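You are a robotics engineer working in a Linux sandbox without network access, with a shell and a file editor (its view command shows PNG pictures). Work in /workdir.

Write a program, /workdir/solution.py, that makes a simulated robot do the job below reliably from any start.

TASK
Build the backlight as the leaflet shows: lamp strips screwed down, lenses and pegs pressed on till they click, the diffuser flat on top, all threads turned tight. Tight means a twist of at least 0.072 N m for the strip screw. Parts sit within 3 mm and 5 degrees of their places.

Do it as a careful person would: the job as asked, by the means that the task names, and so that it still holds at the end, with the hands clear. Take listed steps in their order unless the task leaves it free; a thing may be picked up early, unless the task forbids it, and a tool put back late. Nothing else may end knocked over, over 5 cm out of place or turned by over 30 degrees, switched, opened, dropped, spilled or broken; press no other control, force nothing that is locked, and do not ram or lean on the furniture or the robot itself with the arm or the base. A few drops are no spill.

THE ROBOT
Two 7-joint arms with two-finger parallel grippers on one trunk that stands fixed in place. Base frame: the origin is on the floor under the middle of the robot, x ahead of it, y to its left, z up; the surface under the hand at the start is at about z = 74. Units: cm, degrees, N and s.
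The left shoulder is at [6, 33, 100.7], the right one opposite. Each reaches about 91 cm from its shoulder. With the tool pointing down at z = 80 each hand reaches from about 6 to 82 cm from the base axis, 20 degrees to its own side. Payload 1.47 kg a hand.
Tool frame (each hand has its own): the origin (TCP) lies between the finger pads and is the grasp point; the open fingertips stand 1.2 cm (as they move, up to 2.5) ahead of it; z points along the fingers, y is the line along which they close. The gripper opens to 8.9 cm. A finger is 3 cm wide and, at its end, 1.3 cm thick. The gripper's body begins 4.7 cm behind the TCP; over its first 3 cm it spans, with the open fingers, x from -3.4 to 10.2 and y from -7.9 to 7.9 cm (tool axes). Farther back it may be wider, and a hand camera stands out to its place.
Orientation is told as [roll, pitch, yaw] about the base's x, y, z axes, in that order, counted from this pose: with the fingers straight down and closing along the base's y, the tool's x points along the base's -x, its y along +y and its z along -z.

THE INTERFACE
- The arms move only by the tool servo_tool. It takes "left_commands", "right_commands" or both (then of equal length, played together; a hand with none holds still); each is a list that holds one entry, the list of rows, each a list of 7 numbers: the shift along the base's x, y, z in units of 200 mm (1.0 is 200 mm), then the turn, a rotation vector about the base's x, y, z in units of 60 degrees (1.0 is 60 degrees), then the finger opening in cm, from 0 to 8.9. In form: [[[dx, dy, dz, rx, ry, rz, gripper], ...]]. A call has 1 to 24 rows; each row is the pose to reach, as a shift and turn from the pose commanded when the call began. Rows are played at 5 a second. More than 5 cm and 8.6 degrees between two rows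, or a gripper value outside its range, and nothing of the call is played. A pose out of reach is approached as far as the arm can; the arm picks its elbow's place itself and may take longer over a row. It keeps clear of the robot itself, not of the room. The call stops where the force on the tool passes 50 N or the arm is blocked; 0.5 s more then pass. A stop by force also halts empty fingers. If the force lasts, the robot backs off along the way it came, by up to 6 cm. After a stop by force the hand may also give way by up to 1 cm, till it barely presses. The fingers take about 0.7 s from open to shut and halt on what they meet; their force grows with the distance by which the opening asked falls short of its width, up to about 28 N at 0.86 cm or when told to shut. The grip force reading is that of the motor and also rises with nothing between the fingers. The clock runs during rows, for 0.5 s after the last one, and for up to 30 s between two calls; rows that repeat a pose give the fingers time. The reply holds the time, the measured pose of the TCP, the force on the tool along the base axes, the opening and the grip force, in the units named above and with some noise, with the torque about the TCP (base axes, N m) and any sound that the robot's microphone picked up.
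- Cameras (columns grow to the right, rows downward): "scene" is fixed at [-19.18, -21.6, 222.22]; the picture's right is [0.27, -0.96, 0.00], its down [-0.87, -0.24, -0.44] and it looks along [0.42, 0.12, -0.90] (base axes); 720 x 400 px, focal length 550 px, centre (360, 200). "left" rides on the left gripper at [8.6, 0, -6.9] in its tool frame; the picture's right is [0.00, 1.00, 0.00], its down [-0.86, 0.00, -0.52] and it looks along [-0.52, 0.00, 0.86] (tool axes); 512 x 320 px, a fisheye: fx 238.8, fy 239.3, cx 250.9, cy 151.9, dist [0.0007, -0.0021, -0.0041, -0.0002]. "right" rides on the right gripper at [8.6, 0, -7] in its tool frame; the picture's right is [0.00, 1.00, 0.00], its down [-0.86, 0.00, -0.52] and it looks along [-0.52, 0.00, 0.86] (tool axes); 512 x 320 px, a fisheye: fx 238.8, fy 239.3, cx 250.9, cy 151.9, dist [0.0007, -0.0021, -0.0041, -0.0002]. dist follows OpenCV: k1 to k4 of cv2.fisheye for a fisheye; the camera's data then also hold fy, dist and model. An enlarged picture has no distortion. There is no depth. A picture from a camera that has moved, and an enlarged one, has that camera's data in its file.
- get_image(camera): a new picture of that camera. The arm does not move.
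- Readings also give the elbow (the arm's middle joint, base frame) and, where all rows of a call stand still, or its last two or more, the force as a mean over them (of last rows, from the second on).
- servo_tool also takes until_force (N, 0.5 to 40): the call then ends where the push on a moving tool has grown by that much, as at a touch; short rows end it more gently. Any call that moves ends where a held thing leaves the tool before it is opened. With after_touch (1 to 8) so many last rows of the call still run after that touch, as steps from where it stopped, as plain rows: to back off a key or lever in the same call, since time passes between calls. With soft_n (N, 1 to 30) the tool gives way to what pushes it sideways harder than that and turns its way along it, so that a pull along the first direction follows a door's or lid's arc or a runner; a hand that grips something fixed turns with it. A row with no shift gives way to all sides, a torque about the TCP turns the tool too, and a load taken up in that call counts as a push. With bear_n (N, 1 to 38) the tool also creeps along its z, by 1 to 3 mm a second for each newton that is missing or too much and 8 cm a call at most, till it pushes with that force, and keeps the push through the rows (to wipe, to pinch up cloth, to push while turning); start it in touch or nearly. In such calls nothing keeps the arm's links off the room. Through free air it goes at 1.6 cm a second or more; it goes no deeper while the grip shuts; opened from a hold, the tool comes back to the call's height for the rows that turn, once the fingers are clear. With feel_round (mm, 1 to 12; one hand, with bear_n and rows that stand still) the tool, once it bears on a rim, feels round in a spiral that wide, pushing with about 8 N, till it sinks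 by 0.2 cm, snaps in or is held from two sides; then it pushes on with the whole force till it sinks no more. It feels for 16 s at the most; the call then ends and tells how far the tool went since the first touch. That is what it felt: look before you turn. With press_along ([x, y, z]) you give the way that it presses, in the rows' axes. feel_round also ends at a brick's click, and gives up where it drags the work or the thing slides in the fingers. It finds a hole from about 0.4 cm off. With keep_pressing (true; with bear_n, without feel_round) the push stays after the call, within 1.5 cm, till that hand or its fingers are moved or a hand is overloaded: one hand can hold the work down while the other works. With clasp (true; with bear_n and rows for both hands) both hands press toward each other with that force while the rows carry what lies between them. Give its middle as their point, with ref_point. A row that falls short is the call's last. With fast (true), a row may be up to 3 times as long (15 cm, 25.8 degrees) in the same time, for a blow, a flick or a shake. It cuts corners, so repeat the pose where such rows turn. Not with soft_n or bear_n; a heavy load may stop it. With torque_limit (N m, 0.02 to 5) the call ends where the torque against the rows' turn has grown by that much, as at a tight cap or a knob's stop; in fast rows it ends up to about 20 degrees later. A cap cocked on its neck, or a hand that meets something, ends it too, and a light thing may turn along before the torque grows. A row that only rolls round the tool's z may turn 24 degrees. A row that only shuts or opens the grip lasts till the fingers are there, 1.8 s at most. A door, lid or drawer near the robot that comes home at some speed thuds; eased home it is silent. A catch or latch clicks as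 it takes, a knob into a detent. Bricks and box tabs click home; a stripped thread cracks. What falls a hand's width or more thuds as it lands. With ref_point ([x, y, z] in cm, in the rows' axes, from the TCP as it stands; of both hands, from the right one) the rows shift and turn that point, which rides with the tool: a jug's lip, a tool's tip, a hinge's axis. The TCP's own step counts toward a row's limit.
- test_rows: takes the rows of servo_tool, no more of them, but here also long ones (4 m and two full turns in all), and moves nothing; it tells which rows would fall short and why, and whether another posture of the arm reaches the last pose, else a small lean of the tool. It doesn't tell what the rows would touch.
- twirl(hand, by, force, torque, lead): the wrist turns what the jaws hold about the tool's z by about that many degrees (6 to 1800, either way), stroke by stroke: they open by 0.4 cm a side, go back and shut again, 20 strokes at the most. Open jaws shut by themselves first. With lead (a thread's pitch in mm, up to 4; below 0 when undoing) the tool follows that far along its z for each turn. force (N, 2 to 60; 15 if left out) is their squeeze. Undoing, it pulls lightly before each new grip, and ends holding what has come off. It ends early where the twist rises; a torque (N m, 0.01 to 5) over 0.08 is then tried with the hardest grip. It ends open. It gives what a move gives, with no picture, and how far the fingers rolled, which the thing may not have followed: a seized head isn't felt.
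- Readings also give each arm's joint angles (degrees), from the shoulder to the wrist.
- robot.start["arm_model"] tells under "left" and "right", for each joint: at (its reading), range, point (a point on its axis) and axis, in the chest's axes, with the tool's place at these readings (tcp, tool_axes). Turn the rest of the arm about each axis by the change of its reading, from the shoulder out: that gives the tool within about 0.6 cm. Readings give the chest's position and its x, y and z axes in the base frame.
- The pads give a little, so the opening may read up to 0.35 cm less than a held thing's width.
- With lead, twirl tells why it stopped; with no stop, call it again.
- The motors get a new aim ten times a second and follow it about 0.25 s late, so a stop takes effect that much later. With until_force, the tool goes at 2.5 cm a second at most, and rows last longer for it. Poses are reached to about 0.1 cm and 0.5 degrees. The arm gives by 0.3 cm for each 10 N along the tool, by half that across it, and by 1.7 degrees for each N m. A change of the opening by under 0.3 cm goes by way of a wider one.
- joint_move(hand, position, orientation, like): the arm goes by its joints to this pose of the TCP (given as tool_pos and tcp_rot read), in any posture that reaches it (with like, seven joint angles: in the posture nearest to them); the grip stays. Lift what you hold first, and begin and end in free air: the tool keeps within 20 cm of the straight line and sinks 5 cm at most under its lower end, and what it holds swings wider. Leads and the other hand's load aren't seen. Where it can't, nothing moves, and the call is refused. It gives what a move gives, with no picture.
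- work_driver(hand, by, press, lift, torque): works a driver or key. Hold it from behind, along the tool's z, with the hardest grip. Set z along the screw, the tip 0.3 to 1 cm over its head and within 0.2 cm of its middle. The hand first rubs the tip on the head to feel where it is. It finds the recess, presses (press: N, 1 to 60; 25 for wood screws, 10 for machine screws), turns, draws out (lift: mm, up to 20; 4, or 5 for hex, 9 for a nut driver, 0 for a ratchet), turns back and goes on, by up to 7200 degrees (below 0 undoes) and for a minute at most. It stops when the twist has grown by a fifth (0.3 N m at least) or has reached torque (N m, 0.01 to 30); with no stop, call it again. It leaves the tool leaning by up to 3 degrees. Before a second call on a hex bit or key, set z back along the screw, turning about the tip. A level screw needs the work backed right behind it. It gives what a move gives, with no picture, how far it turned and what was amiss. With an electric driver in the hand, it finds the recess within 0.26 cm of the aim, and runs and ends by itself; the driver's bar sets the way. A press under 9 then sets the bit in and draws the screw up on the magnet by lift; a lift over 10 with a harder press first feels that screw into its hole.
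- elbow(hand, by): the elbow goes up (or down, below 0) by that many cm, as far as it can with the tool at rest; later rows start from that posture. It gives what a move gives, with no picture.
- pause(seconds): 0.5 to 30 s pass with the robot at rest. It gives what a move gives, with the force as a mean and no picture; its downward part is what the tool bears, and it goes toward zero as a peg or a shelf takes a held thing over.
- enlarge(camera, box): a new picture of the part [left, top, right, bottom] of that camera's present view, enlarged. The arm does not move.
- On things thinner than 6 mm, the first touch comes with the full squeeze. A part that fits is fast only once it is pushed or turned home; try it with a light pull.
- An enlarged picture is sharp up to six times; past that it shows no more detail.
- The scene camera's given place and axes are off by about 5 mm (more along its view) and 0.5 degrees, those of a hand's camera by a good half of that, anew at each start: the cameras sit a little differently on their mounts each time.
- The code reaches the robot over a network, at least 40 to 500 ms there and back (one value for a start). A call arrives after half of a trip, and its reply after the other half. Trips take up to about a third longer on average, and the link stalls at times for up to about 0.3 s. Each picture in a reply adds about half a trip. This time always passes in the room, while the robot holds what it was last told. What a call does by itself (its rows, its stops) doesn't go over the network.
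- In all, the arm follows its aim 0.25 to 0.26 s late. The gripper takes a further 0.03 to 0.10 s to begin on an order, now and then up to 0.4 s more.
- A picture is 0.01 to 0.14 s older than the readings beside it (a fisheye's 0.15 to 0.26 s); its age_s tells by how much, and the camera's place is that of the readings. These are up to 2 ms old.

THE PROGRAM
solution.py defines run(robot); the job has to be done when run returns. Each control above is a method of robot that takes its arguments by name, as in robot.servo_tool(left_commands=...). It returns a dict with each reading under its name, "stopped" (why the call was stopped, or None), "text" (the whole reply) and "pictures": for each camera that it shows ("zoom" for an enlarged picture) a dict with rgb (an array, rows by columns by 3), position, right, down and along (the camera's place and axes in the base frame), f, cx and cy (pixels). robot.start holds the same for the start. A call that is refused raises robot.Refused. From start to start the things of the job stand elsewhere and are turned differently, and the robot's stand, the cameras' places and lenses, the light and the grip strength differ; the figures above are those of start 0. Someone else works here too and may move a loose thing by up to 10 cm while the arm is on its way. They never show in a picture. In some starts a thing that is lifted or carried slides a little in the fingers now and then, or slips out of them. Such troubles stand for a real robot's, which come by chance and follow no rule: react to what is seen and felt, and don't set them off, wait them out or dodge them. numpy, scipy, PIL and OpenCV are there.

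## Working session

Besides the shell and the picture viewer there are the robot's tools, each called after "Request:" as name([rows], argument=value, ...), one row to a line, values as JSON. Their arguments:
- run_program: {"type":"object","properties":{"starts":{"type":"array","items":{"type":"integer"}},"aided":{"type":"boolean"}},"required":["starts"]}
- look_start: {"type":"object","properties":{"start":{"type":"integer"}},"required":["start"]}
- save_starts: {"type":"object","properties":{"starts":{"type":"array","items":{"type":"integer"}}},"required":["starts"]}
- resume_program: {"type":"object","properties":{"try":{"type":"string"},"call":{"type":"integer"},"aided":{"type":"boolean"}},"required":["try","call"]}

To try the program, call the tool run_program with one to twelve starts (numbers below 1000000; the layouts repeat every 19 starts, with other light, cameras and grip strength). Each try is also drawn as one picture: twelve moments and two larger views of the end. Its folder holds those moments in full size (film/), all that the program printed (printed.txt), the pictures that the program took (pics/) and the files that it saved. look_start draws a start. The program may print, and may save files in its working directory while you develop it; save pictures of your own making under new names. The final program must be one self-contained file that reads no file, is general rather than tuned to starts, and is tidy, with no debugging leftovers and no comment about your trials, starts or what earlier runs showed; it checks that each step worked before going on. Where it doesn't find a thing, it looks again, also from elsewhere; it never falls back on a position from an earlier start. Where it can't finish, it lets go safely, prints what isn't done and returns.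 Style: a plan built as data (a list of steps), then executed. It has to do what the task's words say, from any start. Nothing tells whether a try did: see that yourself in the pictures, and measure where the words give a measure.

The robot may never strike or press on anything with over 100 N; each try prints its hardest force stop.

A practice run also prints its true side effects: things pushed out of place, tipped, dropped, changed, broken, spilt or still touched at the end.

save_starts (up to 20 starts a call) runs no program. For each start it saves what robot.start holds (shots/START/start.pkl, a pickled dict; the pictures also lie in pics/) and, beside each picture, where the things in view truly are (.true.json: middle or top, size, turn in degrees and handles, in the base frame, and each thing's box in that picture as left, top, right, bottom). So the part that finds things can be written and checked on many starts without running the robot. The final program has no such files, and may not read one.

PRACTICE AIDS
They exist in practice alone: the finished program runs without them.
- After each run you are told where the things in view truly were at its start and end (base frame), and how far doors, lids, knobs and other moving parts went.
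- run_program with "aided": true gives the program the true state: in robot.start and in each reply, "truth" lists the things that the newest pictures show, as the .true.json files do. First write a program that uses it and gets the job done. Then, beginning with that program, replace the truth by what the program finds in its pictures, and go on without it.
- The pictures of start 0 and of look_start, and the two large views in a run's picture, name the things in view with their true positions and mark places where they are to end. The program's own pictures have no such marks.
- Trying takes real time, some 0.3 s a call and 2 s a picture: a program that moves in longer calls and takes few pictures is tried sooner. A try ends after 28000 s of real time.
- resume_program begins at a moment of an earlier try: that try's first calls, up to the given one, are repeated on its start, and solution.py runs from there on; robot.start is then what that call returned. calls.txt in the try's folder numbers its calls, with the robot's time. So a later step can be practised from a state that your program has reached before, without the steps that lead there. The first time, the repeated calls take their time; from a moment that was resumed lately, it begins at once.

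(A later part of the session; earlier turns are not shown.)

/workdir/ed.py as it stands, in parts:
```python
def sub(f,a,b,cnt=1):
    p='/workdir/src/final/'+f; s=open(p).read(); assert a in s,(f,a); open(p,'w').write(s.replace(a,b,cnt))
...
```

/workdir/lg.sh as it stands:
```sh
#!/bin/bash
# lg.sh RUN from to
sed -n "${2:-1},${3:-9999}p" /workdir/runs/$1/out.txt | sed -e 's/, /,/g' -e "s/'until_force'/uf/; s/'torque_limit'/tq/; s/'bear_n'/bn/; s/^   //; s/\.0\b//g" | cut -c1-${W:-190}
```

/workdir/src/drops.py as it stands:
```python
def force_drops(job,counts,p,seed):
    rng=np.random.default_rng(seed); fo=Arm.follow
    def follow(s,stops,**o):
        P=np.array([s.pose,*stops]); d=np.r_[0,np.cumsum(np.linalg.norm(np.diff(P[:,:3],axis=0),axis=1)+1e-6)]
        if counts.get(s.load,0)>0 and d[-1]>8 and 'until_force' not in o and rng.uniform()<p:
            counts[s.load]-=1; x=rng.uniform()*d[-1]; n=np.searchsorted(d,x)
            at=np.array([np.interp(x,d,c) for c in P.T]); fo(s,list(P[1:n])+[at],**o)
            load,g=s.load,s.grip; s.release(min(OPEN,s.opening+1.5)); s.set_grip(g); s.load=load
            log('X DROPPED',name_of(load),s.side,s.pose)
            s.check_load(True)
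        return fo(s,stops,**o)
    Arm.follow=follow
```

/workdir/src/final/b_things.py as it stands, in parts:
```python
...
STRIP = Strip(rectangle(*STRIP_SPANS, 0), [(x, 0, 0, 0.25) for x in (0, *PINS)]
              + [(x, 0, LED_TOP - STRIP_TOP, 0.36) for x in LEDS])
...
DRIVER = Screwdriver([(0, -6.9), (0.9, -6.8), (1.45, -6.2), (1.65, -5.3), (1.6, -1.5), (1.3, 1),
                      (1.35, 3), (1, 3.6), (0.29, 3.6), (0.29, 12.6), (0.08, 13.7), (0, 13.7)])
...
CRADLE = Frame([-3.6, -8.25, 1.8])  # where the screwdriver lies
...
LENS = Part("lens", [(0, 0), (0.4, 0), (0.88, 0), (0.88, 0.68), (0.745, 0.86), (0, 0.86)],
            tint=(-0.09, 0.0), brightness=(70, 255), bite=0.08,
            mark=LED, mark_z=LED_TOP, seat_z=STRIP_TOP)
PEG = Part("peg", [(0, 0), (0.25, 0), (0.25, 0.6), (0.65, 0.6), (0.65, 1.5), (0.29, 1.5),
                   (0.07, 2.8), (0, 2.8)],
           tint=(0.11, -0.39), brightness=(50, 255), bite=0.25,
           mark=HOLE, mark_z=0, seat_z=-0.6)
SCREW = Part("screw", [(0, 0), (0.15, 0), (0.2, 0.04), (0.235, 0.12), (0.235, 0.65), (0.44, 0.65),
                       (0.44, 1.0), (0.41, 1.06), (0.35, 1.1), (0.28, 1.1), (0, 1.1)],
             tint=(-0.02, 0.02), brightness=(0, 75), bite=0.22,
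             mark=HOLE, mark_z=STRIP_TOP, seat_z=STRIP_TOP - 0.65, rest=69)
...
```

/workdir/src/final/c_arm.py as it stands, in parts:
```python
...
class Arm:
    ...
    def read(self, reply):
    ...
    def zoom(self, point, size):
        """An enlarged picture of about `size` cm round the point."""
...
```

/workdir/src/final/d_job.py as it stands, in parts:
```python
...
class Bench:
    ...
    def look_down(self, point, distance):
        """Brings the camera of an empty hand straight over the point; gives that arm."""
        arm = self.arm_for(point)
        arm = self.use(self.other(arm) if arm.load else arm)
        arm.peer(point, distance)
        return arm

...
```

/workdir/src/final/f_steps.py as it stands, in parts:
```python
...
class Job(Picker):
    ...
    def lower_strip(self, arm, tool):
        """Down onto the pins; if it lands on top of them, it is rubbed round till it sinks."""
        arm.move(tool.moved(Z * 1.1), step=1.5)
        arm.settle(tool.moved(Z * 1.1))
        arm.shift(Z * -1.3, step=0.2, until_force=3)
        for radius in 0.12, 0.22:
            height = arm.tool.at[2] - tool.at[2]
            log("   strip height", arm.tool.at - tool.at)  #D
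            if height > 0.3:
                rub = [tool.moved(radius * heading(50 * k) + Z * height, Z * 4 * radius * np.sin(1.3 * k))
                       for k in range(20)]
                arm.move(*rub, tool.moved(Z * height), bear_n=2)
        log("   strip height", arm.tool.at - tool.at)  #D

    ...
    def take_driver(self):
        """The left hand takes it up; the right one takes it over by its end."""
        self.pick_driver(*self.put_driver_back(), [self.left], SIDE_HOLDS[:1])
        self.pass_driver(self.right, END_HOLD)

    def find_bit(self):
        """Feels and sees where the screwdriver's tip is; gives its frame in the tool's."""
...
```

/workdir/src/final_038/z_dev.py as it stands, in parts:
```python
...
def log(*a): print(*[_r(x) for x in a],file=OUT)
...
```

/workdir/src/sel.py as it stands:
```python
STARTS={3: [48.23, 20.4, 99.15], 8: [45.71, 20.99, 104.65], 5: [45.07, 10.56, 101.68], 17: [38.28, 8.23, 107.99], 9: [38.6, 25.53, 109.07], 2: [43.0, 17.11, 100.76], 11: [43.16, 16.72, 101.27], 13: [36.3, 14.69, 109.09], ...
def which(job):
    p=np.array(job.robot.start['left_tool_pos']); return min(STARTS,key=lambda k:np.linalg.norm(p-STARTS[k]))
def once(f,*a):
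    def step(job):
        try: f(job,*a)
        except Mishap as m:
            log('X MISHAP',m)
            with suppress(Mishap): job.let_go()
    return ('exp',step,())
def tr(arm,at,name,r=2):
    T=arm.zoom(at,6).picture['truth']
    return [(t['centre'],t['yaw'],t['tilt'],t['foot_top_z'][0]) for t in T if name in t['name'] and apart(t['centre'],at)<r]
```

```bash
cd /workdir; python3 - <<'E'
exec(open('ed.py').read())
sub('f_steps.py',"if height > 0.3:","if height > 0.22:")
E
cat > src/t17.py <<'E'
def drive(job):
    if job.right.load is not DRIVER: job.take_driver()
    job.find_bit()
def driver_truth(job):
    at=job.mat(CRADLE.at); v=job.look_down(at,37).zoom(at,40); log('X driver pic',v.picture['id'],job.cradle.at,job.cradle.yaw)
def dev_filter(job,plan):
    k=which(job)
    job.wanted.update({STRIP:0,SCREW:0,PEG:0,LENS:0})
    if k in (0,1,2,3,4,5,12,13):
        job.wanted[STRIP]=2; force_drops(job,{STRIP:3},0.6,k)
        return plan[:3]
    force_drops(job,{DRIVER:3},0.4,k)
    return [plan[0]]+[('drive',drive,()),plan[9]]*2+[once(driver_truth)]
E
cp -r src/final src/final_040; ./build.sh dev src/sel.py src/drops.py src/t17.py
```

```text
2122 solution.py
```

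Request:
run_program(starts=[0,1,2,3,4,5,12,13,10,14,15,16], aided=true)

```text
start 0: the program ran to its end; ended at 293 s after 145 calls; force stops 0; side effects: none; picture: runs/040_start0/film.png
truly, at the start (base frame, cm): backlight pan middle [37.3, -11.0, 76.0], turned -90.0 degrees; diffuser plate middle [38.9, -43.9, 77.1], turned 172.0 degrees; lamp strip middle [39.8, 30.7, 76.1], turned 0.0 degrees; lamp strip middle [39.8, 27.3, 76.1], turned 0.0 degrees; strip screw middle [28.8, 34.3, 74.5], turned -133.0 degrees; strip screw middle [26.6, 12.7, 74.9], turned 28.0 degrees; lamp lens middle [49.5, 34.4, 74.4], turned 59.0 degrees; lamp lens middle [23.0, -7.0, 74.4], turned -157.0 degrees; lamp lens middle [43.4, 34.0, 74.4], turned -55.0 degrees; lamp lens middle [45.9, 9.3, 74.4], turned -82.0 degrees; lamp lens middle [31.5, 23.8, 74.8], turned 164.0 degrees; lamp lens middle [22.7, 0.4, 74.4], turned 117.0 degrees; lamp lens middle [22.4, 18.4, 74.4], turned -49.0 degrees; lamp lens middle [54.0, -2.3, 74.4], turned 121.0 degrees; support peg middle [58.5, 6.6, 75.4], turned -50.0 degrees; support peg middle [56.8, 29.6, 75.4], turned 64.0 degrees
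truly, at the end (base frame, cm): backlight pan middle [37.3, -11.0, 76.0], turned -90.0 degrees; diffuser plate middle [38.9, -43.9, 77.1], turned 172.0 degrees; lamp strip middle [41.8, -11.0, 75.4], turned -90.0 degrees; lamp strip middle [32.8, -11.0, 75.4], turned -90.0 degrees; strip screw middle [28.8, 34.3, 74.5], turned -133.0 degrees; strip screw middle [26.6, 12.7, 74.9], turned 28.0 degrees; lamp lens middle [49.5, 34.4, 74.4], turned 59.0 degrees; lamp lens middle [23.0, -7.0, 74.4], turned -157.0 degrees; lamp lens middle [43.4, 34.0, 74.4], turned -55.0 degrees; lamp lens middle [45.9, 9.3, 74.4], turned -82.0 degrees; lamp lens middle [31.5, 23.8, 74.8], turned 164.0 degrees; lamp lens middle [22.7, 0.4, 74.4], turned 117.0 degrees; lamp lens middle [22.4, 18.4, 74.4], turned -49.0 degrees; lamp lens middle [54.0, -2.3, 74.4], turned 121.0 degrees; support peg middle [58.5, 6.6, 75.4], turned -50.0 degrees; support peg middle [56.8, 29.6, 75.4], turned 64.0 degrees
lay a lamp strip on its pins: the left hand lost what it held
lay a lamp strip on its pins: the left hand lost what it held

start 1: the program ran to its end; ended at 550 s after 285 calls; force stops 0; side effects: none; picture: runs/040_start1/film.png
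truly, at the start (base frame, cm): backlight pan middle [39.3, -5.4, 76.0], turned -92.0 degrees; diffuser plate middle [42.7, -38.1, 77.1], turned -177.0 degrees; lamp strip middle [44.8, 35.7, 76.1], turned 0.0 degrees; lamp strip middle [44.8, 32.3, 76.1], turned 0.0 degrees; strip screw middle [56.2, 0.3, 74.5], turned -38.0 degrees; lamp lens middle [42.9, 28.9, 74.8], turned 131.0 degrees; lamp lens middle [57.9, 6.5, 74.4], turned 131.0 degrees; lamp lens middle [50.9, 41.0, 74.4], turned -19.0 degrees; lamp lens middle [56.9, 11.2, 74.4], turned -135.0 degrees; lamp lens middle [61.8, 30.5, 74.4], turned -32.0 degrees; lamp lens middle [27.5, 34.0, 74.4], turned -130.0 degrees; lamp lens middle [62.8, 26.0, 74.4], turned -67.0 degrees; lamp lens middle [57.8, 39.6, 74.4], turned 11.0 degrees; support peg middle [46.3, 41.0, 75.4], turned -58.0 degrees; support peg middle [32.0, 39.7, 75.4], turned 138.0 degrees; support peg middle [42.4, 24.2, 75.8], turned 96.0 degrees
truly, at the end (base frame, cm): backlight pan middle [39.6, -5.0, 76.0], turned -91.0 degrees; diffuser plate middle [42.7, -38.1, 77.1], turned -177.0 degrees; lamp strip middle [41.4, 3.8, 77.7], turned -1.0 degrees; lamp strip middle [44.2, -5.3, 77.1], turned -91.0 degrees; strip screw middle [65.7, 12.2, 74.9], turned 58.0 degrees; strip screw middle [56.2, 0.3, 74.5], turned -38.0 degrees; lamp lens middle [42.9, 28.9, 74.8], turned 131.0 degrees; lamp lens middle [57.9, 6.5, 74.4], turned 131.0 degrees; lamp lens middle [50.9, 41.0, 74.4], turned -19.0 degrees; lamp lens middle [56.9, 11.2, 74.4], turned -135.0 degrees; lamp lens middle [61.8, 30.5, 74.4], turned -32.0 degrees; lamp lens middle [27.5, 34.0, 74.4], turned -130.0 degrees; lamp lens middle [62.8, 26.0, 74.4], turned -67.0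 degrees; lamp lens middle [57.8, 39.6, 74.4], turned 11.0 degrees; support peg middle [46.3, 41.0, 75.4], turned -58.0 degrees; support peg middle [32.0, 39.7, 75.4], turned 138.0 degrees
lay a lamp strip on its pins: the left hand lost what it held
lay a lamp strip on its pins: the left hand lost what it held
lay a lamp strip on its pins: the fingers did not shut on the thing as they should
lay a lamp strip on its pins: the left hand lost what it held
lay a lamp strip on its pins: the fingers met something
lay a lamp strip on its pins: the fingers met something
lay a lamp strip on its pins: the fingers met something
lay a lamp strip on its pins: the strip is off its pins
lay a lamp strip on its pins: the strip is off its pins
lay a lamp strip on its pins: the left arm is held up
Not done: lay a lamp strip on its pins
Not done: lay a lamp strip on its pins

start 2: the program ran to its end; ended at 294 s after 162 calls; force stops 0; side effects: none; picture: runs/040_start2/film.png
truly, at the start (base frame, cm): backlight pan middle [39.0, -15.4, 76.0], turned -95.0 degrees; diffuser plate middle [40.8, -48.0, 77.1], turned -180.0 degrees; lamp strip middle [39.8, 25.7, 76.1], turned 0.0 degrees; lamp strip middle [39.8, 22.3, 76.1], turned 0.0 degrees; strip screw middle [37.6, 12.1, 74.9], turned -92.0 degrees; lamp lens middle [34.6, 29.5, 74.4], turned 29.0 degrees; lamp lens middle [21.9, 2.2, 74.4], turned 93.0 degrees; lamp lens middle [56.7, 10.0, 74.4], turned 69.0 degrees; lamp lens middle [54.8, -6.3, 74.4], turned 103.0 degrees; lamp lens middle [23.2, -1.9, 74.4], turned -164.0 degrees; lamp lens middle [47.5, 31.0, 74.4], turned -47.0 degrees; lamp lens middle [48.0, 19.9, 74.8], turned -157.0 degrees; lamp lens middle [55.4, -19.2, 74.4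], turned 132.0 degrees; support peg middle [57.5, 23.9, 75.4], turned -76.0 degrees; support peg middle [22.2, 21.9, 75.4], turned -60.0 degrees; support peg middle [57.8, 1.2, 75.4], turned -152.0 degrees
truly, at the end (base frame, cm): backlight pan middle [39.0, -15.4, 76.0], turned -95.0 degrees; diffuser plate middle [40.8, -48.0, 77.1], turned -180.0 degrees; lamp strip middle [34.5, -15.0, 75.4], turned -95.0 degrees; lamp strip middle [43.5, -15.8, 75.4], turned -95.0 degrees; lamp lens middle [34.6, 29.5, 74.4], turned 29.0 degrees; lamp lens middle [21.9, 2.2, 74.4], turned 93.0 degrees; lamp lens middle [56.7, 10.0, 74.4], turned 69.0 degrees; lamp lens middle [54.8, -6.3, 74.4], turned 103.0 degrees; lamp lens middle [23.2, -1.9, 74.4], turned -164.0 degrees; lamp lens middle [47.5, 31.0, 74.4], turned -47.0 degrees; lamp lens middle [48.0, 19.9, 74.8], turned -157.0 degrees; lamp lens middle [55.4, -19.2, 74.4], turned 132.0 degrees; support peg middle [57.5, 23.9, 75.4], turned -76.0 degrees; support peg middle [22.2, 21.9, 75.4], turned -60.0 degrees; support peg middle [57.8, 1.2, 75.4], turned -152.0 degrees; support peg middle [57.8, 14.6, 74.6], turned 64.0 degrees
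lay a lamp strip on its pins: the left hand lost what it held
lay a lamp strip on its pins: the left hand lost what it held

start 3: the program ran to its end; ended at 664 s after 268 calls; force stops 0; side effects: none; picture: runs/040_start3/film.png
truly, at the start (base frame, cm): backlight pan middle [42.4, -9.8, 76.0], turned -89.0 degrees; diffuser plate middle [45.8, -43.0, 77.1], turned -180.0 degrees; lamp strip middle [44.8, 30.7, 76.1], turned 0.0 degrees; lamp strip middle [44.8, 27.3, 76.1], turned 0.0 degrees; strip screw middle [44.0, 19.2, 74.9], turned 173.0 degrees; lamp lens middle [47.8, 33.9, 74.4], turned -156.0 degrees; lamp lens middle [27.8, 31.7, 74.4], turned -126.0 degrees; lamp lens middle [27.7, 13.8, 74.4], turned 124.0 degrees; lamp lens middle [32.3, 22.3, 74.8], turned 16.0 degrees; lamp lens middle [27.6, -8.5, 74.4], turned -159.0 degrees; lamp lens middle [40.7, 24.8, 74.8], turned -90.0 degrees; lamp lens middle [62.1, 18.6, 74.4], turned 152.0 degrees; lamp lens middle [31.4, 12.3, 74.8], turned 172.0 degrees; support peg middle [65.9, 22.1, 75.0], turned 143.0 degrees; support peg middle [59.7, 13.0, 75.8], turned -18.0 degrees; support peg middle [60.0, -6.7, 75.4], turned 149.0 degrees
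truly, at the end (base frame, cm): backlight pan middle [42.4, -9.8, 76.0], turned -89.0 degrees; diffuser plate middle [45.8, -43.0, 77.1], turned -180.0 degrees; lamp strip middle [43.3, 9.2, 74.5], turned 0.0 degrees; lamp strip middle [37.9, -9.9, 75.4], turned -89.0 degrees; strip screw middle [44.1, 19.2, 74.9], turned 173.0 degrees; strip screw middle [58.1, 2.3, 74.5], turned -5.0 degrees; lamp lens middle [47.8, 33.9, 74.4], turned -156.0 degrees; lamp lens middle [27.8, 31.7, 74.4], turned -126.0 degrees; lamp lens middle [27.7, 13.8, 74.4], turned 124.0 degrees; lamp lens middle [32.3, 20.2, 74.8], turned 5.0 degrees; lamp lens middle [27.6, -8.5, 74.4], turned -159.0 degrees; lamp lens middle [40.7, 24.8, 74.8], turned -90.0 degrees; lamp lens middle [62.1, 18.6, 74.4], turned 152.0 degrees; lamp lens middle [31.5, 12.5, 74.8], turned 172.0 degrees; support peg middle [65.9, 22.1, 75.0], turned 143.0 degrees; support peg middle [59.7, 13.0, 75.8], turned -18.0 degrees
lay a lamp strip on its pins: the left hand lost what it held
lay a lamp strip on its pins: the left hand lost what it held
lay a lamp strip on its pins: the left hand lost what it held
lay a lamp strip on its pins: it was not found
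lay a lamp strip on its pins: the right hand lost what it held

start 4: the program ran to its end; ended at 473 s after 205 calls; force stops 0; side effects: none; picture: runs/040_start4/film.png
truly, at the start (base frame, cm): backlight pan middle [42.3, -6.0, 76.0], turned -90.0 degrees; diffuser plate middle [45.0, -39.0, 77.1], turned -180.0 degrees; lamp strip middle [44.8, 35.7, 76.1], turned 0.0 degrees; lamp strip middle [44.8, 32.3, 76.1], turned 0.0 degrees; lamp lens middle [57.6, 30.3, 74.8], turned 156.0 degrees; lamp lens middle [27.9, 3.4, 74.4], turned 29.0 degrees; lamp lens middle [43.6, 23.0, 74.8], turned 2.0 degrees; lamp lens middle [35.8, 27.7, 74.8], turned 19.0 degrees; lamp lens middle [59.5, 5.4, 74.4], turned -29.0 degrees; lamp lens middle [43.8, 27.1, 74.8], turned 162.0 degrees; lamp lens middle [40.3, 23.5, 74.8], turned 90.0 degrees; lamp lens middle [41.2, 40.8, 74.4], turned -108.0 degrees; support peg middle [60.0, 15.4, 76.2], turned -9.0 degrees; support peg middle [62.8, 29.3, 75.4], turned 51.0 degrees; support peg middle [30.4, 16.8, 75.8], turned 127.0 degrees; support peg middle [56.9, 9.4, 75.4], turned 91.0 degrees
truly, at the end (base frame, cm): backlight pan middle [42.2, -5.9, 76.0], turned -90.0 degrees; diffuser plate middle [45.0, -39.0, 77.1], turned -180.0 degrees; lamp strip middle [46.7, -5.8, 75.4], turned -90.0 degrees; lamp strip middle [37.7, -5.9, 75.4], turned -90.0 degrees; lamp lens middle [57.6, 30.3, 74.8], turned 156.0 degrees; lamp lens middle [27.9, 3.4, 74.4], turned 29.0 degrees; lamp lens middle [43.6, 23.0, 74.8], turned 2.0 degrees; lamp lens middle [35.8, 27.7, 74.8], turned 19.0 degrees; lamp lens middle [59.5, 5.4, 74.4], turned -29.0 degrees; lamp lens middle [43.8, 27.1, 74.8],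 turned 162.0 degrees; lamp lens middle [40.3, 23.5, 74.8], turned 90.0 degrees; lamp lens middle [41.2, 40.8, 74.4], turned -108.0 degrees; support peg middle [60.0, 15.4, 76.2], turned -9.0 degrees; support peg middle [62.8, 29.3, 75.4], turned 51.0 degrees; support peg middle [30.4, 16.8, 75.8], turned 127.0 degrees; support peg middle [56.9, 9.4, 75.4], turned 91.0 degrees
lay a lamp strip on its pins: it was moved while the hand came
lay a lamp strip on its pins: the left hand lost what it held
lay a lamp strip on its pins: the left hand lost what it held
lay a lamp strip on its pins: the left hand lost what it held

start 5: the program ran to its end; ended at 211 s after 93 calls; force stops 0; side effects: none; picture: runs/040_start5/film.png
truly, at the start (base frame, cm): backlight pan middle [39.3, -22.5, 76.0], turned -90.0 degrees; diffuser plate middle [44.5, -53.7, 77.1], turned -179.0 degrees; lamp strip middle [44.8, 20.7, 76.1], turned 0.0 degrees; lamp strip middle [44.8, 17.3, 76.1], turned 0.0 degrees; lamp lens middle [62.4, 20.0, 74.4], turned 0.0 degrees; lamp lens middle [49.9, 15.2, 74.8], turned -132.0 degrees; lamp lens middle [27.3, 8.8, 74.4], turned 93.0 degrees; lamp lens middle [41.5, 24.3, 74.4], turned -133.0 degrees; lamp lens middle [57.5, -7.3, 74.4], turned -148.0 degrees; lamp lens middle [61.8, 10.2, 74.4], turned 74.0 degrees; lamp lens middle [58.1, -16.3, 74.4], turned 66.0 degrees; lamp lens middle [37.8, 8.2, 74.8], turned -134.0 degrees; support peg middle [67.1, 9.1, 75.8], turned 52.0 degrees; support peg middle [35.2, 25.0, 75.4], turned 72.0 degrees; support peg middle [43.0, 11.7, 75.8], turned -133.0 degrees; support peg middle [55.3, -20.0, 75.4], turned -81.0 degrees
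truly, at the end (base frame, cm): backlight pan middle [39.3, -22.5, 76.0], turned -90.0 degrees; diffuser plate middle [44.5, -53.7, 77.1], turned -179.0 degrees; lamp strip middle [43.8, -22.5, 75.4], turned -90.0 degrees; lamp strip middle [34.8, -22.5, 75.4], turned -90.0 degrees; strip screw middle [66.4, 3.0, 74.9], turned -160.0 degrees; strip screw middle [54.1, -25.4, 74.5], turned -170.0 degrees; lamp lens middle [62.4, 20.0, 74.4], turned 0.0 degrees; lamp lens middle [49.9, 15.2, 74.8], turned -132.0 degrees; lamp lens middle [27.3, 8.8, 74.4], turned 93.0 degrees; lamp lens middle [41.5, 24.3, 74.4], turned -133.0 degrees; lamp lens middle [57.5, -7.3, 74.4], turned -148.0 degrees; lamp lens middle [61.8, 10.2, 74.4], turned 74.0 degrees; lamp lens middle [58.1, -16.3, 74.4], turned 66.0 degrees; lamp lens middle [37.8, 8.2, 74.8], turned -134.0 degrees; support peg middle [67.1, 9.1, 75.8], turned 52.0 degrees; support peg middle [35.2, 25.0, 75.4], turned 72.0 degrees

start 12: the program ran to its end; ended at 482 s after 208 calls; force stops 0; side effects: none; picture: runs/040_start12/film.png
truly, at the start (base frame, cm): backlight pan middle [38.2, -15.7, 76.0], turned -87.0 degrees; diffuser plate middle [38.0, -47.1, 77.1], turned -180.0 degrees; lamp strip middle [39.8, 25.7, 76.1], turned 0.0 degrees; lamp strip middle [39.8, 22.3, 76.1], turned 0.0 degrees; strip screw middle [34.6, 12.1, 74.9], turned 6.0 degrees; lamp lens middle [33.7, 17.8, 74.8], turned -80.0 degrees; lamp lens middle [33.7, 30.0, 74.4], turned -111.0 degrees; lamp lens middle [28.6, 29.5, 74.4], turned -86.0 degrees; lamp lens middle [60.2, 12.2, 75.2], turned 180.0 degrees; lamp lens middle [27.3, 13.5, 74.8], turned 90.0 degrees; lamp lens middle [46.9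, 30.7, 74.4], turned 59.0 degrees; lamp lens middle [56.6, -3.0, 74.4], turned 25.0 degrees; lamp lens middle [22.1, 14.1, 74.4], turned 11.0 degrees; support peg middle [30.3, 16.5, 75.8], turned 146.0 degrees; support peg middle [52.6, -16.4, 75.4], turned -80.0 degrees; support peg middle [60.4, 20.1, 75.8], turned -140.0 degrees
truly, at the end (base frame, cm): backlight pan middle [38.2, -15.7, 76.0], turned -87.0 degrees; diffuser plate middle [38.0, -47.1, 77.1], turned -180.0 degrees; lamp strip middle [41.4, -12.9, 75.4], turned -73.0 degrees; lamp strip middle [39.8, 22.2, 76.1], turned 0.0 degrees; lamp lens middle [33.7, 17.8, 74.8], turned -80.0 degrees; lamp lens middle [33.7, 30.0, 74.4], turned -111.0 degrees; lamp lens middle [28.6, 29.5, 74.4], turned -86.0 degrees; lamp lens middle [60.2, 12.2, 75.2], turned 180.0 degrees; lamp lens middle [27.3, 13.5, 74.8], turned 90.0 degrees; lamp lens middle [46.9, 30.7, 74.4], turned 59.0 degrees; lamp lens middle [56.6, -3.0, 74.4], turned 25.0 degrees; lamp lens middle [22.1, 14.1, 74.4], turned 11.0 degrees; support peg middle [30.3, 16.5, 75.8], turned 146.0 degrees; support peg middle [52.6, -16.4, 75.4], turned -80.0 degrees; support peg middle [60.4, 20.1, 75.8], turned -140.0 degrees; support peg middle [27.0, 9.0, 75.8], turned -121.0 degrees
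lay a lamp strip on its pins: the left hand lost what it held
lay a lamp strip on its pins: the right hand lost what it held
lay a lamp strip on its pins: the fingers met something
lay a lamp strip on its pins: the fingers met something
lay a lamp strip on its pins: the fingers met something
lay a lamp strip on its pins: it was moved while the hand came
lay a lamp strip on its pins: the fingers met something
lay a lamp strip on its pins: it is not where it was seen
lay a lamp strip on its pins: the fingers met something
lay a lamp strip on its pins: the fingers met something
Not done: lay a lamp strip on its pins
Not done: lay a lamp strip on its pins

start 13: the program ran to its end; ended at 656 s after 360 calls; force stops 1, the hardest at 50 N; side effects: none; picture: runs/040_start13/film.png
truly, at the start (base frame, cm): backlight pan middle [42.3, -21.0, 76.0], turned -90.0 degrees; diffuser plate middle [44.3, -52.9, 77.1], turned 177.0 degrees; lamp strip middle [44.8, 20.7, 76.1], turned 0.0 degrees; lamp strip middle [44.8, 17.3, 76.1], turned 0.0 degrees; strip screw middle [38.0, 26.3, 74.5], turned 100.0 degrees; lamp lens middle [32.5, 7.8, 74.8], turned -40.0 degrees; lamp lens middle [31.3, 2.3, 74.8], turned 123.0 degrees; lamp lens middle [49.7, 25.7, 74.4], turned -73.0 degrees; lamp lens middle [43.8, 8.4, 74.8], turned -105.0 degrees; lamp lens middle [27.4, -0.6, 74.4], turned -168.0 degrees; lamp lens middle [30.7, 13.1, 74.8], turned -154.0 degrees; lamp lens middle [63.6, -4.8, 74.4], turned 158.0 degrees; lamp lens middle [59.8, -21.4, 74.4], turned 103.0 degrees; support peg middle [27.0, 3.9, 75.4], turned 88.0 degrees; support peg middle [43.3, 24.6, 75.4], turned 24.0 degrees; support peg middle [27.3, -17.9, 75.4], turned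 -24.0 degrees
truly, at the end (base frame, cm): backlight pan middle [42.2, -21.1, 76.0], turned -90.0 degrees; diffuser plate middle [44.3, -52.9, 77.1], turned 177.0 degrees; lamp strip middle [41.5, -12.2, 77.7], turned 2.0 degrees; lamp strip middle [42.3, -13.6, 78.0], turned 1.0 degrees; lamp lens middle [32.5, 7.8, 74.8], turned -40.0 degrees; lamp lens middle [31.3, 2.3, 74.8], turned 123.0 degrees; lamp lens middle [49.7, 25.7, 74.4], turned -73.0 degrees; lamp lens middle [43.8, 8.4, 74.8], turned -105.0 degrees; lamp lens middle [27.4, -0.6, 74.4], turned -168.0 degrees; lamp lens middle [30.7, 13.1, 74.8], turned -154.0 degrees; lamp lens middle [63.6, -4.8, 74.4], turned 158.0 degrees; lamp lens middle [59.8, -21.4, 74.4], turned 103.0 degrees; support peg middle [27.0, 3.9, 75.4], turned 88.0 degrees; support peg middle [43.3, 24.6, 75.4], turned 24.0 degrees; support peg middle [27.3, -17.9, 75.4], turned -24.0 degrees; support peg middle [56.4, -9.4, 75.4], turned 157.0 degrees
lay a lamp strip on its pins: the right arm is held up
lay a lamp strip on its pins: the right arm is held up
lay a lamp strip on its pins: the strip is off its pins
lay a lamp strip on its pins: the right arm is held up
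lay a lamp strip on its pins: the strip is off its pins
lay a lamp strip on its pins: the right arm is held up
lay a lamp strip on its pins: stopped in row 1 (right hand): the force on the tool passed its limit at 50 N (the readings are from after the stop); the commanded pose is now the measured one
lay a lamp strip on its pins: it was moved while the hand came
lay a lamp strip on its pins: the fingers met something
lay a lamp strip on its pins: the fingers met something
Not done: lay a lamp strip on its pins
Not done: lay a lamp strip on its pins

start 10: the program ran to its end; ended at 1116 s after 542 calls; force stops 0; side effects: none; picture: runs/040_start10/film.png
truly, at the start (base frame, cm): backlight pan middle [38.2, -25.2, 76.0], turned -91.0 degrees; diffuser plate middle [42.4, -58.5, 77.1], turned 175.0 degrees; lamp strip middle [44.8, 15.7, 76.1], turned 0.0 degrees; lamp strip middle [44.8, 12.3, 76.1], turned 0.0 degrees; strip screw middle [43.2, 7.1, 74.9], turned -149.0 degrees; lamp lens middle [27.4, 15.1, 74.4], turned 75.0 degrees; lamp lens middle [57.6, 19.4, 74.4], turned 42.0 degrees; lamp lens middle [34.9, 21.1, 74.4], turned -131.0 degrees; lamp lens middle [61.6, -21.8, 74.4], turned -168.0 degrees; lamp lens middle [27.8, 11.2, 74.4], turned -21.0 degrees; lamp lens middle [53.4, 21.2, 74.4], turned 98.0 degrees; lamp lens middle [44.7, 20.1, 74.4], turned 172.0 degrees; lamp lens middle [61.9, -30.8, 74.4], turned 80.0 degrees; support peg middle [54.8, -15.1, 75.4], turned 143.0 degrees; support peg middle [62.3, 0.3, 74.6], turned 89.0 degrees; support peg middle [29.9, 20.8, 75.4], turned 44.0 degrees
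truly, at the end (base frame, cm): backlight pan middle [38.1, -25.2, 76.0], turned -91.0 degrees; diffuser plate middle [42.4, -58.5, 77.1], turned 175.0 degrees; lamp strip middle [44.8, 15.7, 76.1], turned 0.0 degrees; lamp strip middle [44.8, 12.3, 76.1], turned 0.0 degrees; strip screw middle [43.2, 7.1, 74.9], turned -149.0 degrees; strip screw middle [64.9, 9.0, 75.3], turned -37.0 degrees; lamp lens middle [27.4, 15.1, 74.4], turned 75.0 degrees; lamp lens middle [57.6, 19.4, 74.4], turned 42.0 degrees; lamp lens middle [34.9, 21.1, 74.4], turned -131.0 degrees; lamp lens middle [61.6, -21.8, 74.4], turned -168.0 degrees; lamp lens middle [27.8, 11.2, 74.4], turned -21.0 degrees; lamp lens middle [53.4, 21.2, 74.4], turned 98.0 degrees; lamp lens middle [44.7, 20.1, 74.4], turned 172.0 degrees; lamp lens middle [61.9, -30.8, 74.4], turned 80.0 degrees; support peg middle [54.8, -15.1, 75.4], turned 143.0 degrees; support peg middle [62.3, 0.3, 74.6], turned 89.0 degrees
drive: the right hand lost what it held
drive: the right hand lost what it held
drive: the right hand lost what it held
drive: the screwdriver has slid in the fingers
drive: the screwdriver has slid in the fingers
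drive: the screwdriver has slid in the fingers
drive: the screwdriver has slid in the fingers
drive: the screwdriver has slid in the fingers
drive: the screwdriver has slid in the fingers
drive: the screwdriver has slid in the fingers
Not done: drive
Not done: put the screwdriver back
Not done: drive
Not done: put the screwdriver back
Not done: exp

start 14: the program ran to its end; ended at 482 s after 218 calls; force stops 0; side effects: none; picture: runs/040_start14/film.png
truly, at the start (base frame, cm): backlight pan middle [40.2, -22.0, 76.0], turned -86.0 degrees; diffuser plate middle [45.8, -53.0, 77.1], turned -180.0 degrees; lamp strip middle [44.8, 20.7, 76.1], turned 0.0 degrees; lamp strip middle [44.8, 17.3, 76.1], turned 0.0 degrees; strip screw middle [41.9, 26.3, 74.5], turned -164.0 degrees; lamp lens middle [45.6, 25.3, 74.4], turned -122.0 degrees; lamp lens middle [37.3, 24.6, 74.4], turned -166.0 degrees; lamp lens middle [44.9, 14.3, 74.8], turned -25.0 degrees; lamp lens middle [56.5, -3.5, 74.4], turned 122.0 degrees; lamp lens middle [32.9, 13.7, 74.8], turned -133.0 degrees; lamp lens middle [58.8, 23.7, 74.4], turned -101.0 degrees; lamp lens middle [46.3, 8.4, 74.8], turned 8.0 degrees; lamp lens middle [32.3, 1.4, 74.8], turned -101.0 degrees; support peg middle [62.4, 13.2, 74.6], turned 89.0 degrees; support peg middle [55.9, -23.9, 75.4], turned 0.0 degrees; support peg middle [59.8, -19.3, 75.4], turned 170.0 degrees
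truly, at the end (base frame, cm): backlight pan middle [40.2, -22.0, 76.0], turned -86.0 degrees; diffuser plate middle [45.8, -53.0, 77.1], turned -180.0 degrees; lamp strip middle [44.9, 20.9, 76.1], turned 0.0 degrees; lamp strip middle [44.9, 17.5, 76.1], turned 0.0 degrees; strip screw middle [58.4, 2.4, 74.9], turned -154.0 degrees; strip screw middle [41.9, 26.3, 74.5], turned -164.0 degrees; lamp lens middle [45.6, 25.3, 74.4], turned -122.0 degrees; lamp lens middle [37.3, 24.6, 74.4], turned -166.0 degrees; lamp lens middle [45.0, 14.5, 74.8], turned -26.0 degrees; lamp lens middle [56.5, -3.5, 74.4], turned 122.0 degrees; lamp lens middle [33.0, 14.0, 74.8], turned -134.0 degrees; lamp lens middle [58.9, 23.9, 74.4], turned -101.0 degrees; lamp lens middle [46.4, 8.6, 74.8], turned 8.0 degrees; lamp lens middle [32.3, 1.8, 74.8], turned -102.0 degrees; support peg middle [62.4, 13.2, 74.6], turned 89.0 degrees; support peg middle [55.9, -23.9, 75.4], turned 0.0 degrees
drive: the right hand lost what it held
put the screwdriver back: the left hand lost what it held

start 15: the program ran to its end; ended at 623 s after 274 calls; force stops 0; side effects: none; picture: runs/040_start15/film.png
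truly, at the start (base frame, cm): backlight pan middle [41.2, -6.5, 76.0], turned -91.0 degrees; diffuser plate middle [45.0, -37.7, 77.1], turned 179.0 degrees; lamp strip middle [44.8, 35.7, 76.1], turned 0.0 degrees; lamp strip middle [44.8, 32.3, 76.1], turned 0.0 degrees; strip screw middle [61.1, -7.2, 74.5], turned 86.0 degrees; lamp lens middle [44.5, 27.7, 74.8], turned -35.0 degrees; lamp lens middle [59.0, 5.1, 74.4], turned -31.0 degrees; lamp lens middle [61.3, -1.4, 74.4], turned -128.0 degrees; lamp lens middle [27.3, 29.9, 74.4], turned -37.0 degrees; lamp lens middle [57.5, 11.1, 74.4], turned 12.0 degrees; lamp lens middle [27.4, 19.7, 74.4], turned 84.0 degrees; lamp lens middle [47.2, 40.8, 74.4], turned -105.0 degrees; lamp lens middle [56.6, -0.1, 74.4], turned 127.0 degrees; support peg middle [62.1, 10.3, 75.4], turned -82.0 degrees; support peg middle [59.9, 22.1, 75.8], turned -117.0 degrees; support peg middle [27.3, 16.3, 75.4], turned -126.0 degrees
truly, at the end (base frame, cm): backlight pan middle [41.2, -6.5, 76.0], turned -91.0 degrees; diffuser plate middle [45.0, -37.7, 77.1], turned 179.0 degrees; lamp strip middle [44.9, 36.0, 76.1], turned 0.0 degrees; lamp strip middle [44.9, 32.6, 76.1], turned 0.0 degrees; strip screw middle [61.1, -7.2, 74.5], turned 86.0 degrees; strip screw middle [57.9, 14.3, 74.5], turned -166.0 degrees; lamp lens middle [44.5, 28.0, 74.8], turned -36.0 degrees; lamp lens middle [59.0, 5.1, 74.4], turned -31.0 degrees; lamp lens middle [61.3, -1.4, 74.4], turned -128.0 degrees; lamp lens middle [27.3, 29.9, 74.4], turned -37.0 degrees; lamp lens middle [57.5, 11.1, 74.4], turned 12.0 degrees; lamp lens middle [27.4, 19.7, 74.4], turned 84.0 degrees; lamp lens middle [47.2, 40.8, 74.4], turned -105.0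 degrees; lamp lens middle [56.6, -0.1, 74.4], turned 127.0 degrees; support peg middle [62.1, 10.3, 75.4], turned -82.0 degrees; support peg middle [59.9, 22.3, 75.8], turned -118.0 degrees
put the screwdriver back: the left hand lost what it held
drive: the left hand lost what it held
drive: the left hand lost what it held
drive: the fingers met something
drive: the fingers met something

start 16: the program ran to its end; ended at 738 s after 348 calls; force stops 0; side effects: none; picture: runs/040_start16/film.png
truly, at the start (base frame, cm): backlight pan middle [44.1, -20.7, 76.0], turned -92.0 degrees; diffuser plate middle [44.9, -53.5, 77.1], turned -179.0 degrees; lamp strip middle [44.8, 20.7, 76.1], turned 0.0 degrees; lamp strip middle [44.8, 17.3, 76.1], turned 0.0 degrees; lamp lens middle [34.9, 7.8, 74.8], turned 34.0 degrees; lamp lens middle [45.5, 24.0, 74.4], turned 92.0 degrees; lamp lens middle [53.3, 23.9, 74.4], turned 62.0 degrees; lamp lens middle [34.8, 13.3, 74.8], turned -5.0 degrees; lamp lens middle [27.4, -4.9, 74.4], turned -101.0 degrees; lamp lens middle [63.2, -12.3, 74.4], turned -146.0 degrees; lamp lens middle [59.3, -13.8, 74.4], turned -81.0 degrees; lamp lens middle [32.5, 24.5, 74.4], turned 60.0 degrees; support peg middle [29.7, 13.1, 75.8], turned -10.0 degrees; support peg middle [39.0, 10.9, 75.8], turned -21.0 degrees; support peg middle [62.7, 12.1, 75.4], turned 152.0 degrees; support peg middle [27.2, 17.6, 75.4], turned 145.0 degrees
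truly, at the end (base frame, cm): backlight pan middle [44.1, -20.7, 76.0], turned -92.0 degrees; diffuser plate middle [44.9, -53.5, 77.1], turned -179.0 degrees; lamp strip middle [44.8, 20.8, 76.1], turned 0.0 degrees; lamp strip middle [44.8, 17.4, 76.1], turned 0.0 degrees; strip screw middle [48.8, 25.0, 74.5], turned 122.0 degrees; lamp lens middle [34.3, 10.1, 74.8], turned 35.0 degrees; lamp lens middle [45.5, 24.0, 74.4], turned 92.0 degrees; lamp lens middle [53.3, 23.9, 74.4], turned 62.0 degrees; lamp lens middle [34.8, 13.4, 74.8], turned -5.0 degrees; lamp lens middle [27.4, -4.9, 74.4], turned -101.0 degrees; lamp lens middle [63.2, -12.3, 74.4], turned -146.0 degrees; lamp lens middle [59.3, -13.8, 74.4], turned -81.0 degrees; lamp lens middle [32.5, 24.5, 74.4], turned 60.0 degrees; support peg middle [30.4, 14.8, 75.0], turned 4.0 degrees; support peg middle [39.0, 12.6, 75.0], turned 0.0 degrees; support peg middle [62.7, 12.1, 75.4], turned 152.0 degrees
put the screwdriver back: the right hand lost what it held
drive: the left hand lost what it held
drive: the left hand lost what it held
drive: the fingers met something
drive: the screwdriver has slid in the fingers
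```

```bash
cd /workdir; W=230 ./lg.sh 040_start13 1 60
```

```text
== find the pan and set the cameras right ()
locate PAN [3] [0.65] [41.97,-21.47,74.88] y-89.8 t0 TRUE [42.3,-21] [74,78] -90 0
sight PAN_MARKS [4] [0.48] [42.25,-21.03,74.88] y-90.1 t0 d [0.28,0.43,0] TRUE [42.3,-21] [74,78] -90 0
> l {uf: 3} [42.22,-21,77.34,0.1,0.1,-55.9] F [-0.8,-0.3,0.3] w 0 STOP
floor 74.91
calibrated left 21 [-0.04,0.05,1.01,0.64,-0.04,-0.2,0.06,0.11,0.28] [0,0.02,0.05]
calibrated right 21 [-0.21,0.18,0.2,-0.07,0.06,0.21,-0.1,-0.02,-0.23] [0.01,0.02,0.04]
locate MAT [15] [0.95] [44.75,11.59,74.03] y-0.1 t0
-- done; call 34 t 75.9 rt 106
== lay a lamp strip on its pins (4.5,)
locate STRIP [16] [0.89] [44.72,20.81,76.03] y-0.1 t0 TRUE [44.8,20.7] [75.6,76.6] 0 0
sight STRIP [17] [0.93] [44.7,20.8,76.03] y-0.1 t0 d [-0.02,-0.01,0] TRUE [44.8,20.7] [75.6,76.6] 0 0
sight STRIP [17] [0.61] [44.7,20.8,76.03] y179.9 t0 d [-0.02,-0.01,0] TRUE [44.8,20.7] [75.6,76.6] 0 0
ends STRIP [17] [0.93] [44.7,20.8,76.03] y-0.1 t0 TRUE [44.8,20.7] [75.6,76.6] 0 0
sight STRIP [18] [0.86] [44.52,20.75,76.03] y-0.1 t0 d [-0.18,-0.05,0] TRUE [44.8,20.7] [75.6,76.6] 0 0
long STRIP [17,18] [0.93,0.93] [44.7,20.77,75.81] y-0.1 t0 TRUE [44.8,20.7] [75.6,76.6] 0 0
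> r {uf: 4} [44.61,20.75,79.55,0.1,0.2,180] F [0.3,-0.3,0.4] w 2.77 
settled 4 [0,-0.05,-0.04,-0.1,-0.08,-0.12]
> r {uf: 3} [44.65,20.68,78.17,-0.3,0.4,179.5] F [-0.2,-0.4,-0.5] w 2.77 STOP
sight STRIP [19] [0.93] [44.84,20.78,75.81] y-0.1 t0 d [0.14,0.02,0] TRUE [44.8,20.7] [75.6,76.6] 0 0
long STRIP [17,19] [0.92,0.94] [44.72,20.78,75.73] y-0 t0 TRUE [44.8,20.7] [75.6,76.6] 0 0
> l {uf: 4} [58.56,20.78,79.81,0.5,0.1,-0.1] F [-0.2,0.6,0.5] w 2.76 
settled 2 [0.03,0.03,-0.01,0,-0.32,-0]
> l {uf: 3} [58.52,20.81,78.34,-0.2,-0.1,0] F [-0.5,-0.8,-0.2] w 2.76 
settled 0 [-0.05,-0.03,0.01,0.2,0.08,-0]
grasp 1.41 [1.5] [-13.81,0,2.59]
> l {uf: 4.5} [58.5,20.8,81.27,-0.2,-0.1,0] F [0.1,-0.7,-0.2] w 1.41 
> l {uf: 3} [56.1,-12.94,80.18,-0.2,-0.2,0] F [-0.2,0.1,0.5] w 1.41 
locate STRIP [20] [0.42] [46.11,-12.63,76.03] y-179.3 t0
locate STRIP [21] [0.44] [45.2,-12.63,76.03] y0 t0 TRUE [42.4,-13] [77.2,78.2] 0 0
locate STRIP [22] [0.89] [44.83,17.31,76.03] y0.1 t0 TRUE [44.8,17.3] [75.6,76.6] 0 0
sight STRIP [23] [0.92] [44.73,17.37,76.03] y-0.1 t0 d [-0.1,0.06,0] TRUE [44.8,17.3] [75.6,76.6] 0 0
sight STRIP [23] [0.61] [44.73,17.37,76.03] y179.8 t0 d [-0.1,0.06,0] TRUE [44.8,17.3] [75.6,76.6] 0 0
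ends STRIP [23] [0.92] [44.73,17.37,76.03] y-0.1 t0 TRUE [44.8,17.3] [75.6,76.6] 0 0
sight STRIP [24] [0.84] [44.54,17.34,76.03] y-0.1 t0 d [-0.19,-0.03,0] TRUE [44.8,17.3] [75.6,76.6] 0 0
long STRIP [23,24] [0.92,0.93] [44.73,17.35,75.79] y-0.1 t0 TRUE [44.8,17.3] [75.6,76.6] 0 0
> r {uf: 4} [44.65,17.29,79.51,-0.2,0.4,179.7] F [-0.3,-0.4,0.3] w 2.82 
settled 4 [0.02,0.02,0.04,-0.1,0.49,0.05]
> r {uf: 3} [44.74,17.25,77.9,-0.1,0.4,179.7] F [0.4,0.6,0.6] w 2.82 
settled 3 [0.01,-0,-0.06,0.1,-0.21,0.15]
grasp 1.82 [1.8] [-0,-0,2.21]
> r {uf: 4.5} [44.71,17.39,81.05,-0.1,0.4,179.7] F [0,-0.2,0.5] w 1.82 
sight HOLE [25] [0.98] [42.19,-16.45,74.91] y-90.1 t0 d [-0.03,-0.01,0]
sight STRIP [26] [0.89] [46.62,-21.01,79.45] y-89.5 t0 d [-0.09,-0.04,0] TRUE [46.7,-21.1] [79.1,80.4] -90 1
held strip STRIP [26] [0.89] [46.62,-21.01,79.45] y-89.5 t0 d [-0.09,-0.04,0] TRUE [46.7,-21.1] [79.1,80.4] -90 1
settled 5 [-0.27,-0.08,-0.06,0.4,0.21,-0.04]
!! MISHAP lay a lamp strip on its pins the right arm is held up 
> r {uf: 5} [46.87,-21.04,78.38,-0.1,0.3,89.7] F [0,-1.4,0.6] w 1.82 STOP
> r {uf: 15} [46.8,-21.15,81.34,-0.1,0.3,89.7] F [0,0.1,-1] w 2.61 
locate PAN [27] [0.79] [42.17,-20.88,74.91] y-90.1 t0 TRUE [42.3,-21] [74,78] -90 0
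sight PAN_MARKS [28] [0.78] [42.21,-20.92,74.91] y-90.1 t0 d [0.04,-0.04,0] TRUE [42.3,-21] [74,78] -90 0
== lay a lamp strip on its pins (4.5,)
locate STRIP [29] [0.83] [46.75,-21.02,76.92] y-90.4 t5 TRUE [46.9,-21.2] [74.9,79.5] -90 10
sight STRIP [30] [0.87] [46.77,-20.99,76.92] y-90.2 t5 d [0.02,0.03,0] TRUE [46.9,-21.2] [74.9,79.5] -90 10
sight STRIP [30] [0.6] [46.77,-20.99,76.92] y89.7 t5 d [0.01,0.02,0] TRUE [46.9,-21.2] [74.9,79.5] -90 10
ends STRIP [30] [0.87] [46.77,-20.99,76.92] y-90.2 t5 TRUE [46.9,-21.2] [74.9,79.5] -90 10
sight STRIP [31] [0.74] [46.78,-20.99,76.92] y-90.2 t5 d [0,-0.01,0] TRUE [46.9,-21.2] [74.9,79.5] -90 10
long STRIP [30,31] [0.86,0.91] [46.78,-21.04,76.89] y-90.2 t6 TRUE [46.9,-21.2] [74.9,79.5] -90 10
> r {uf: 4} [46.67,-21.47,80.55,-0.3,-6.3,89.6] F [-0.9,-0.3,0.6] w 2.78 
settled 4 [0,-0.02,-0.03,0.06,0.22,0.22]
```

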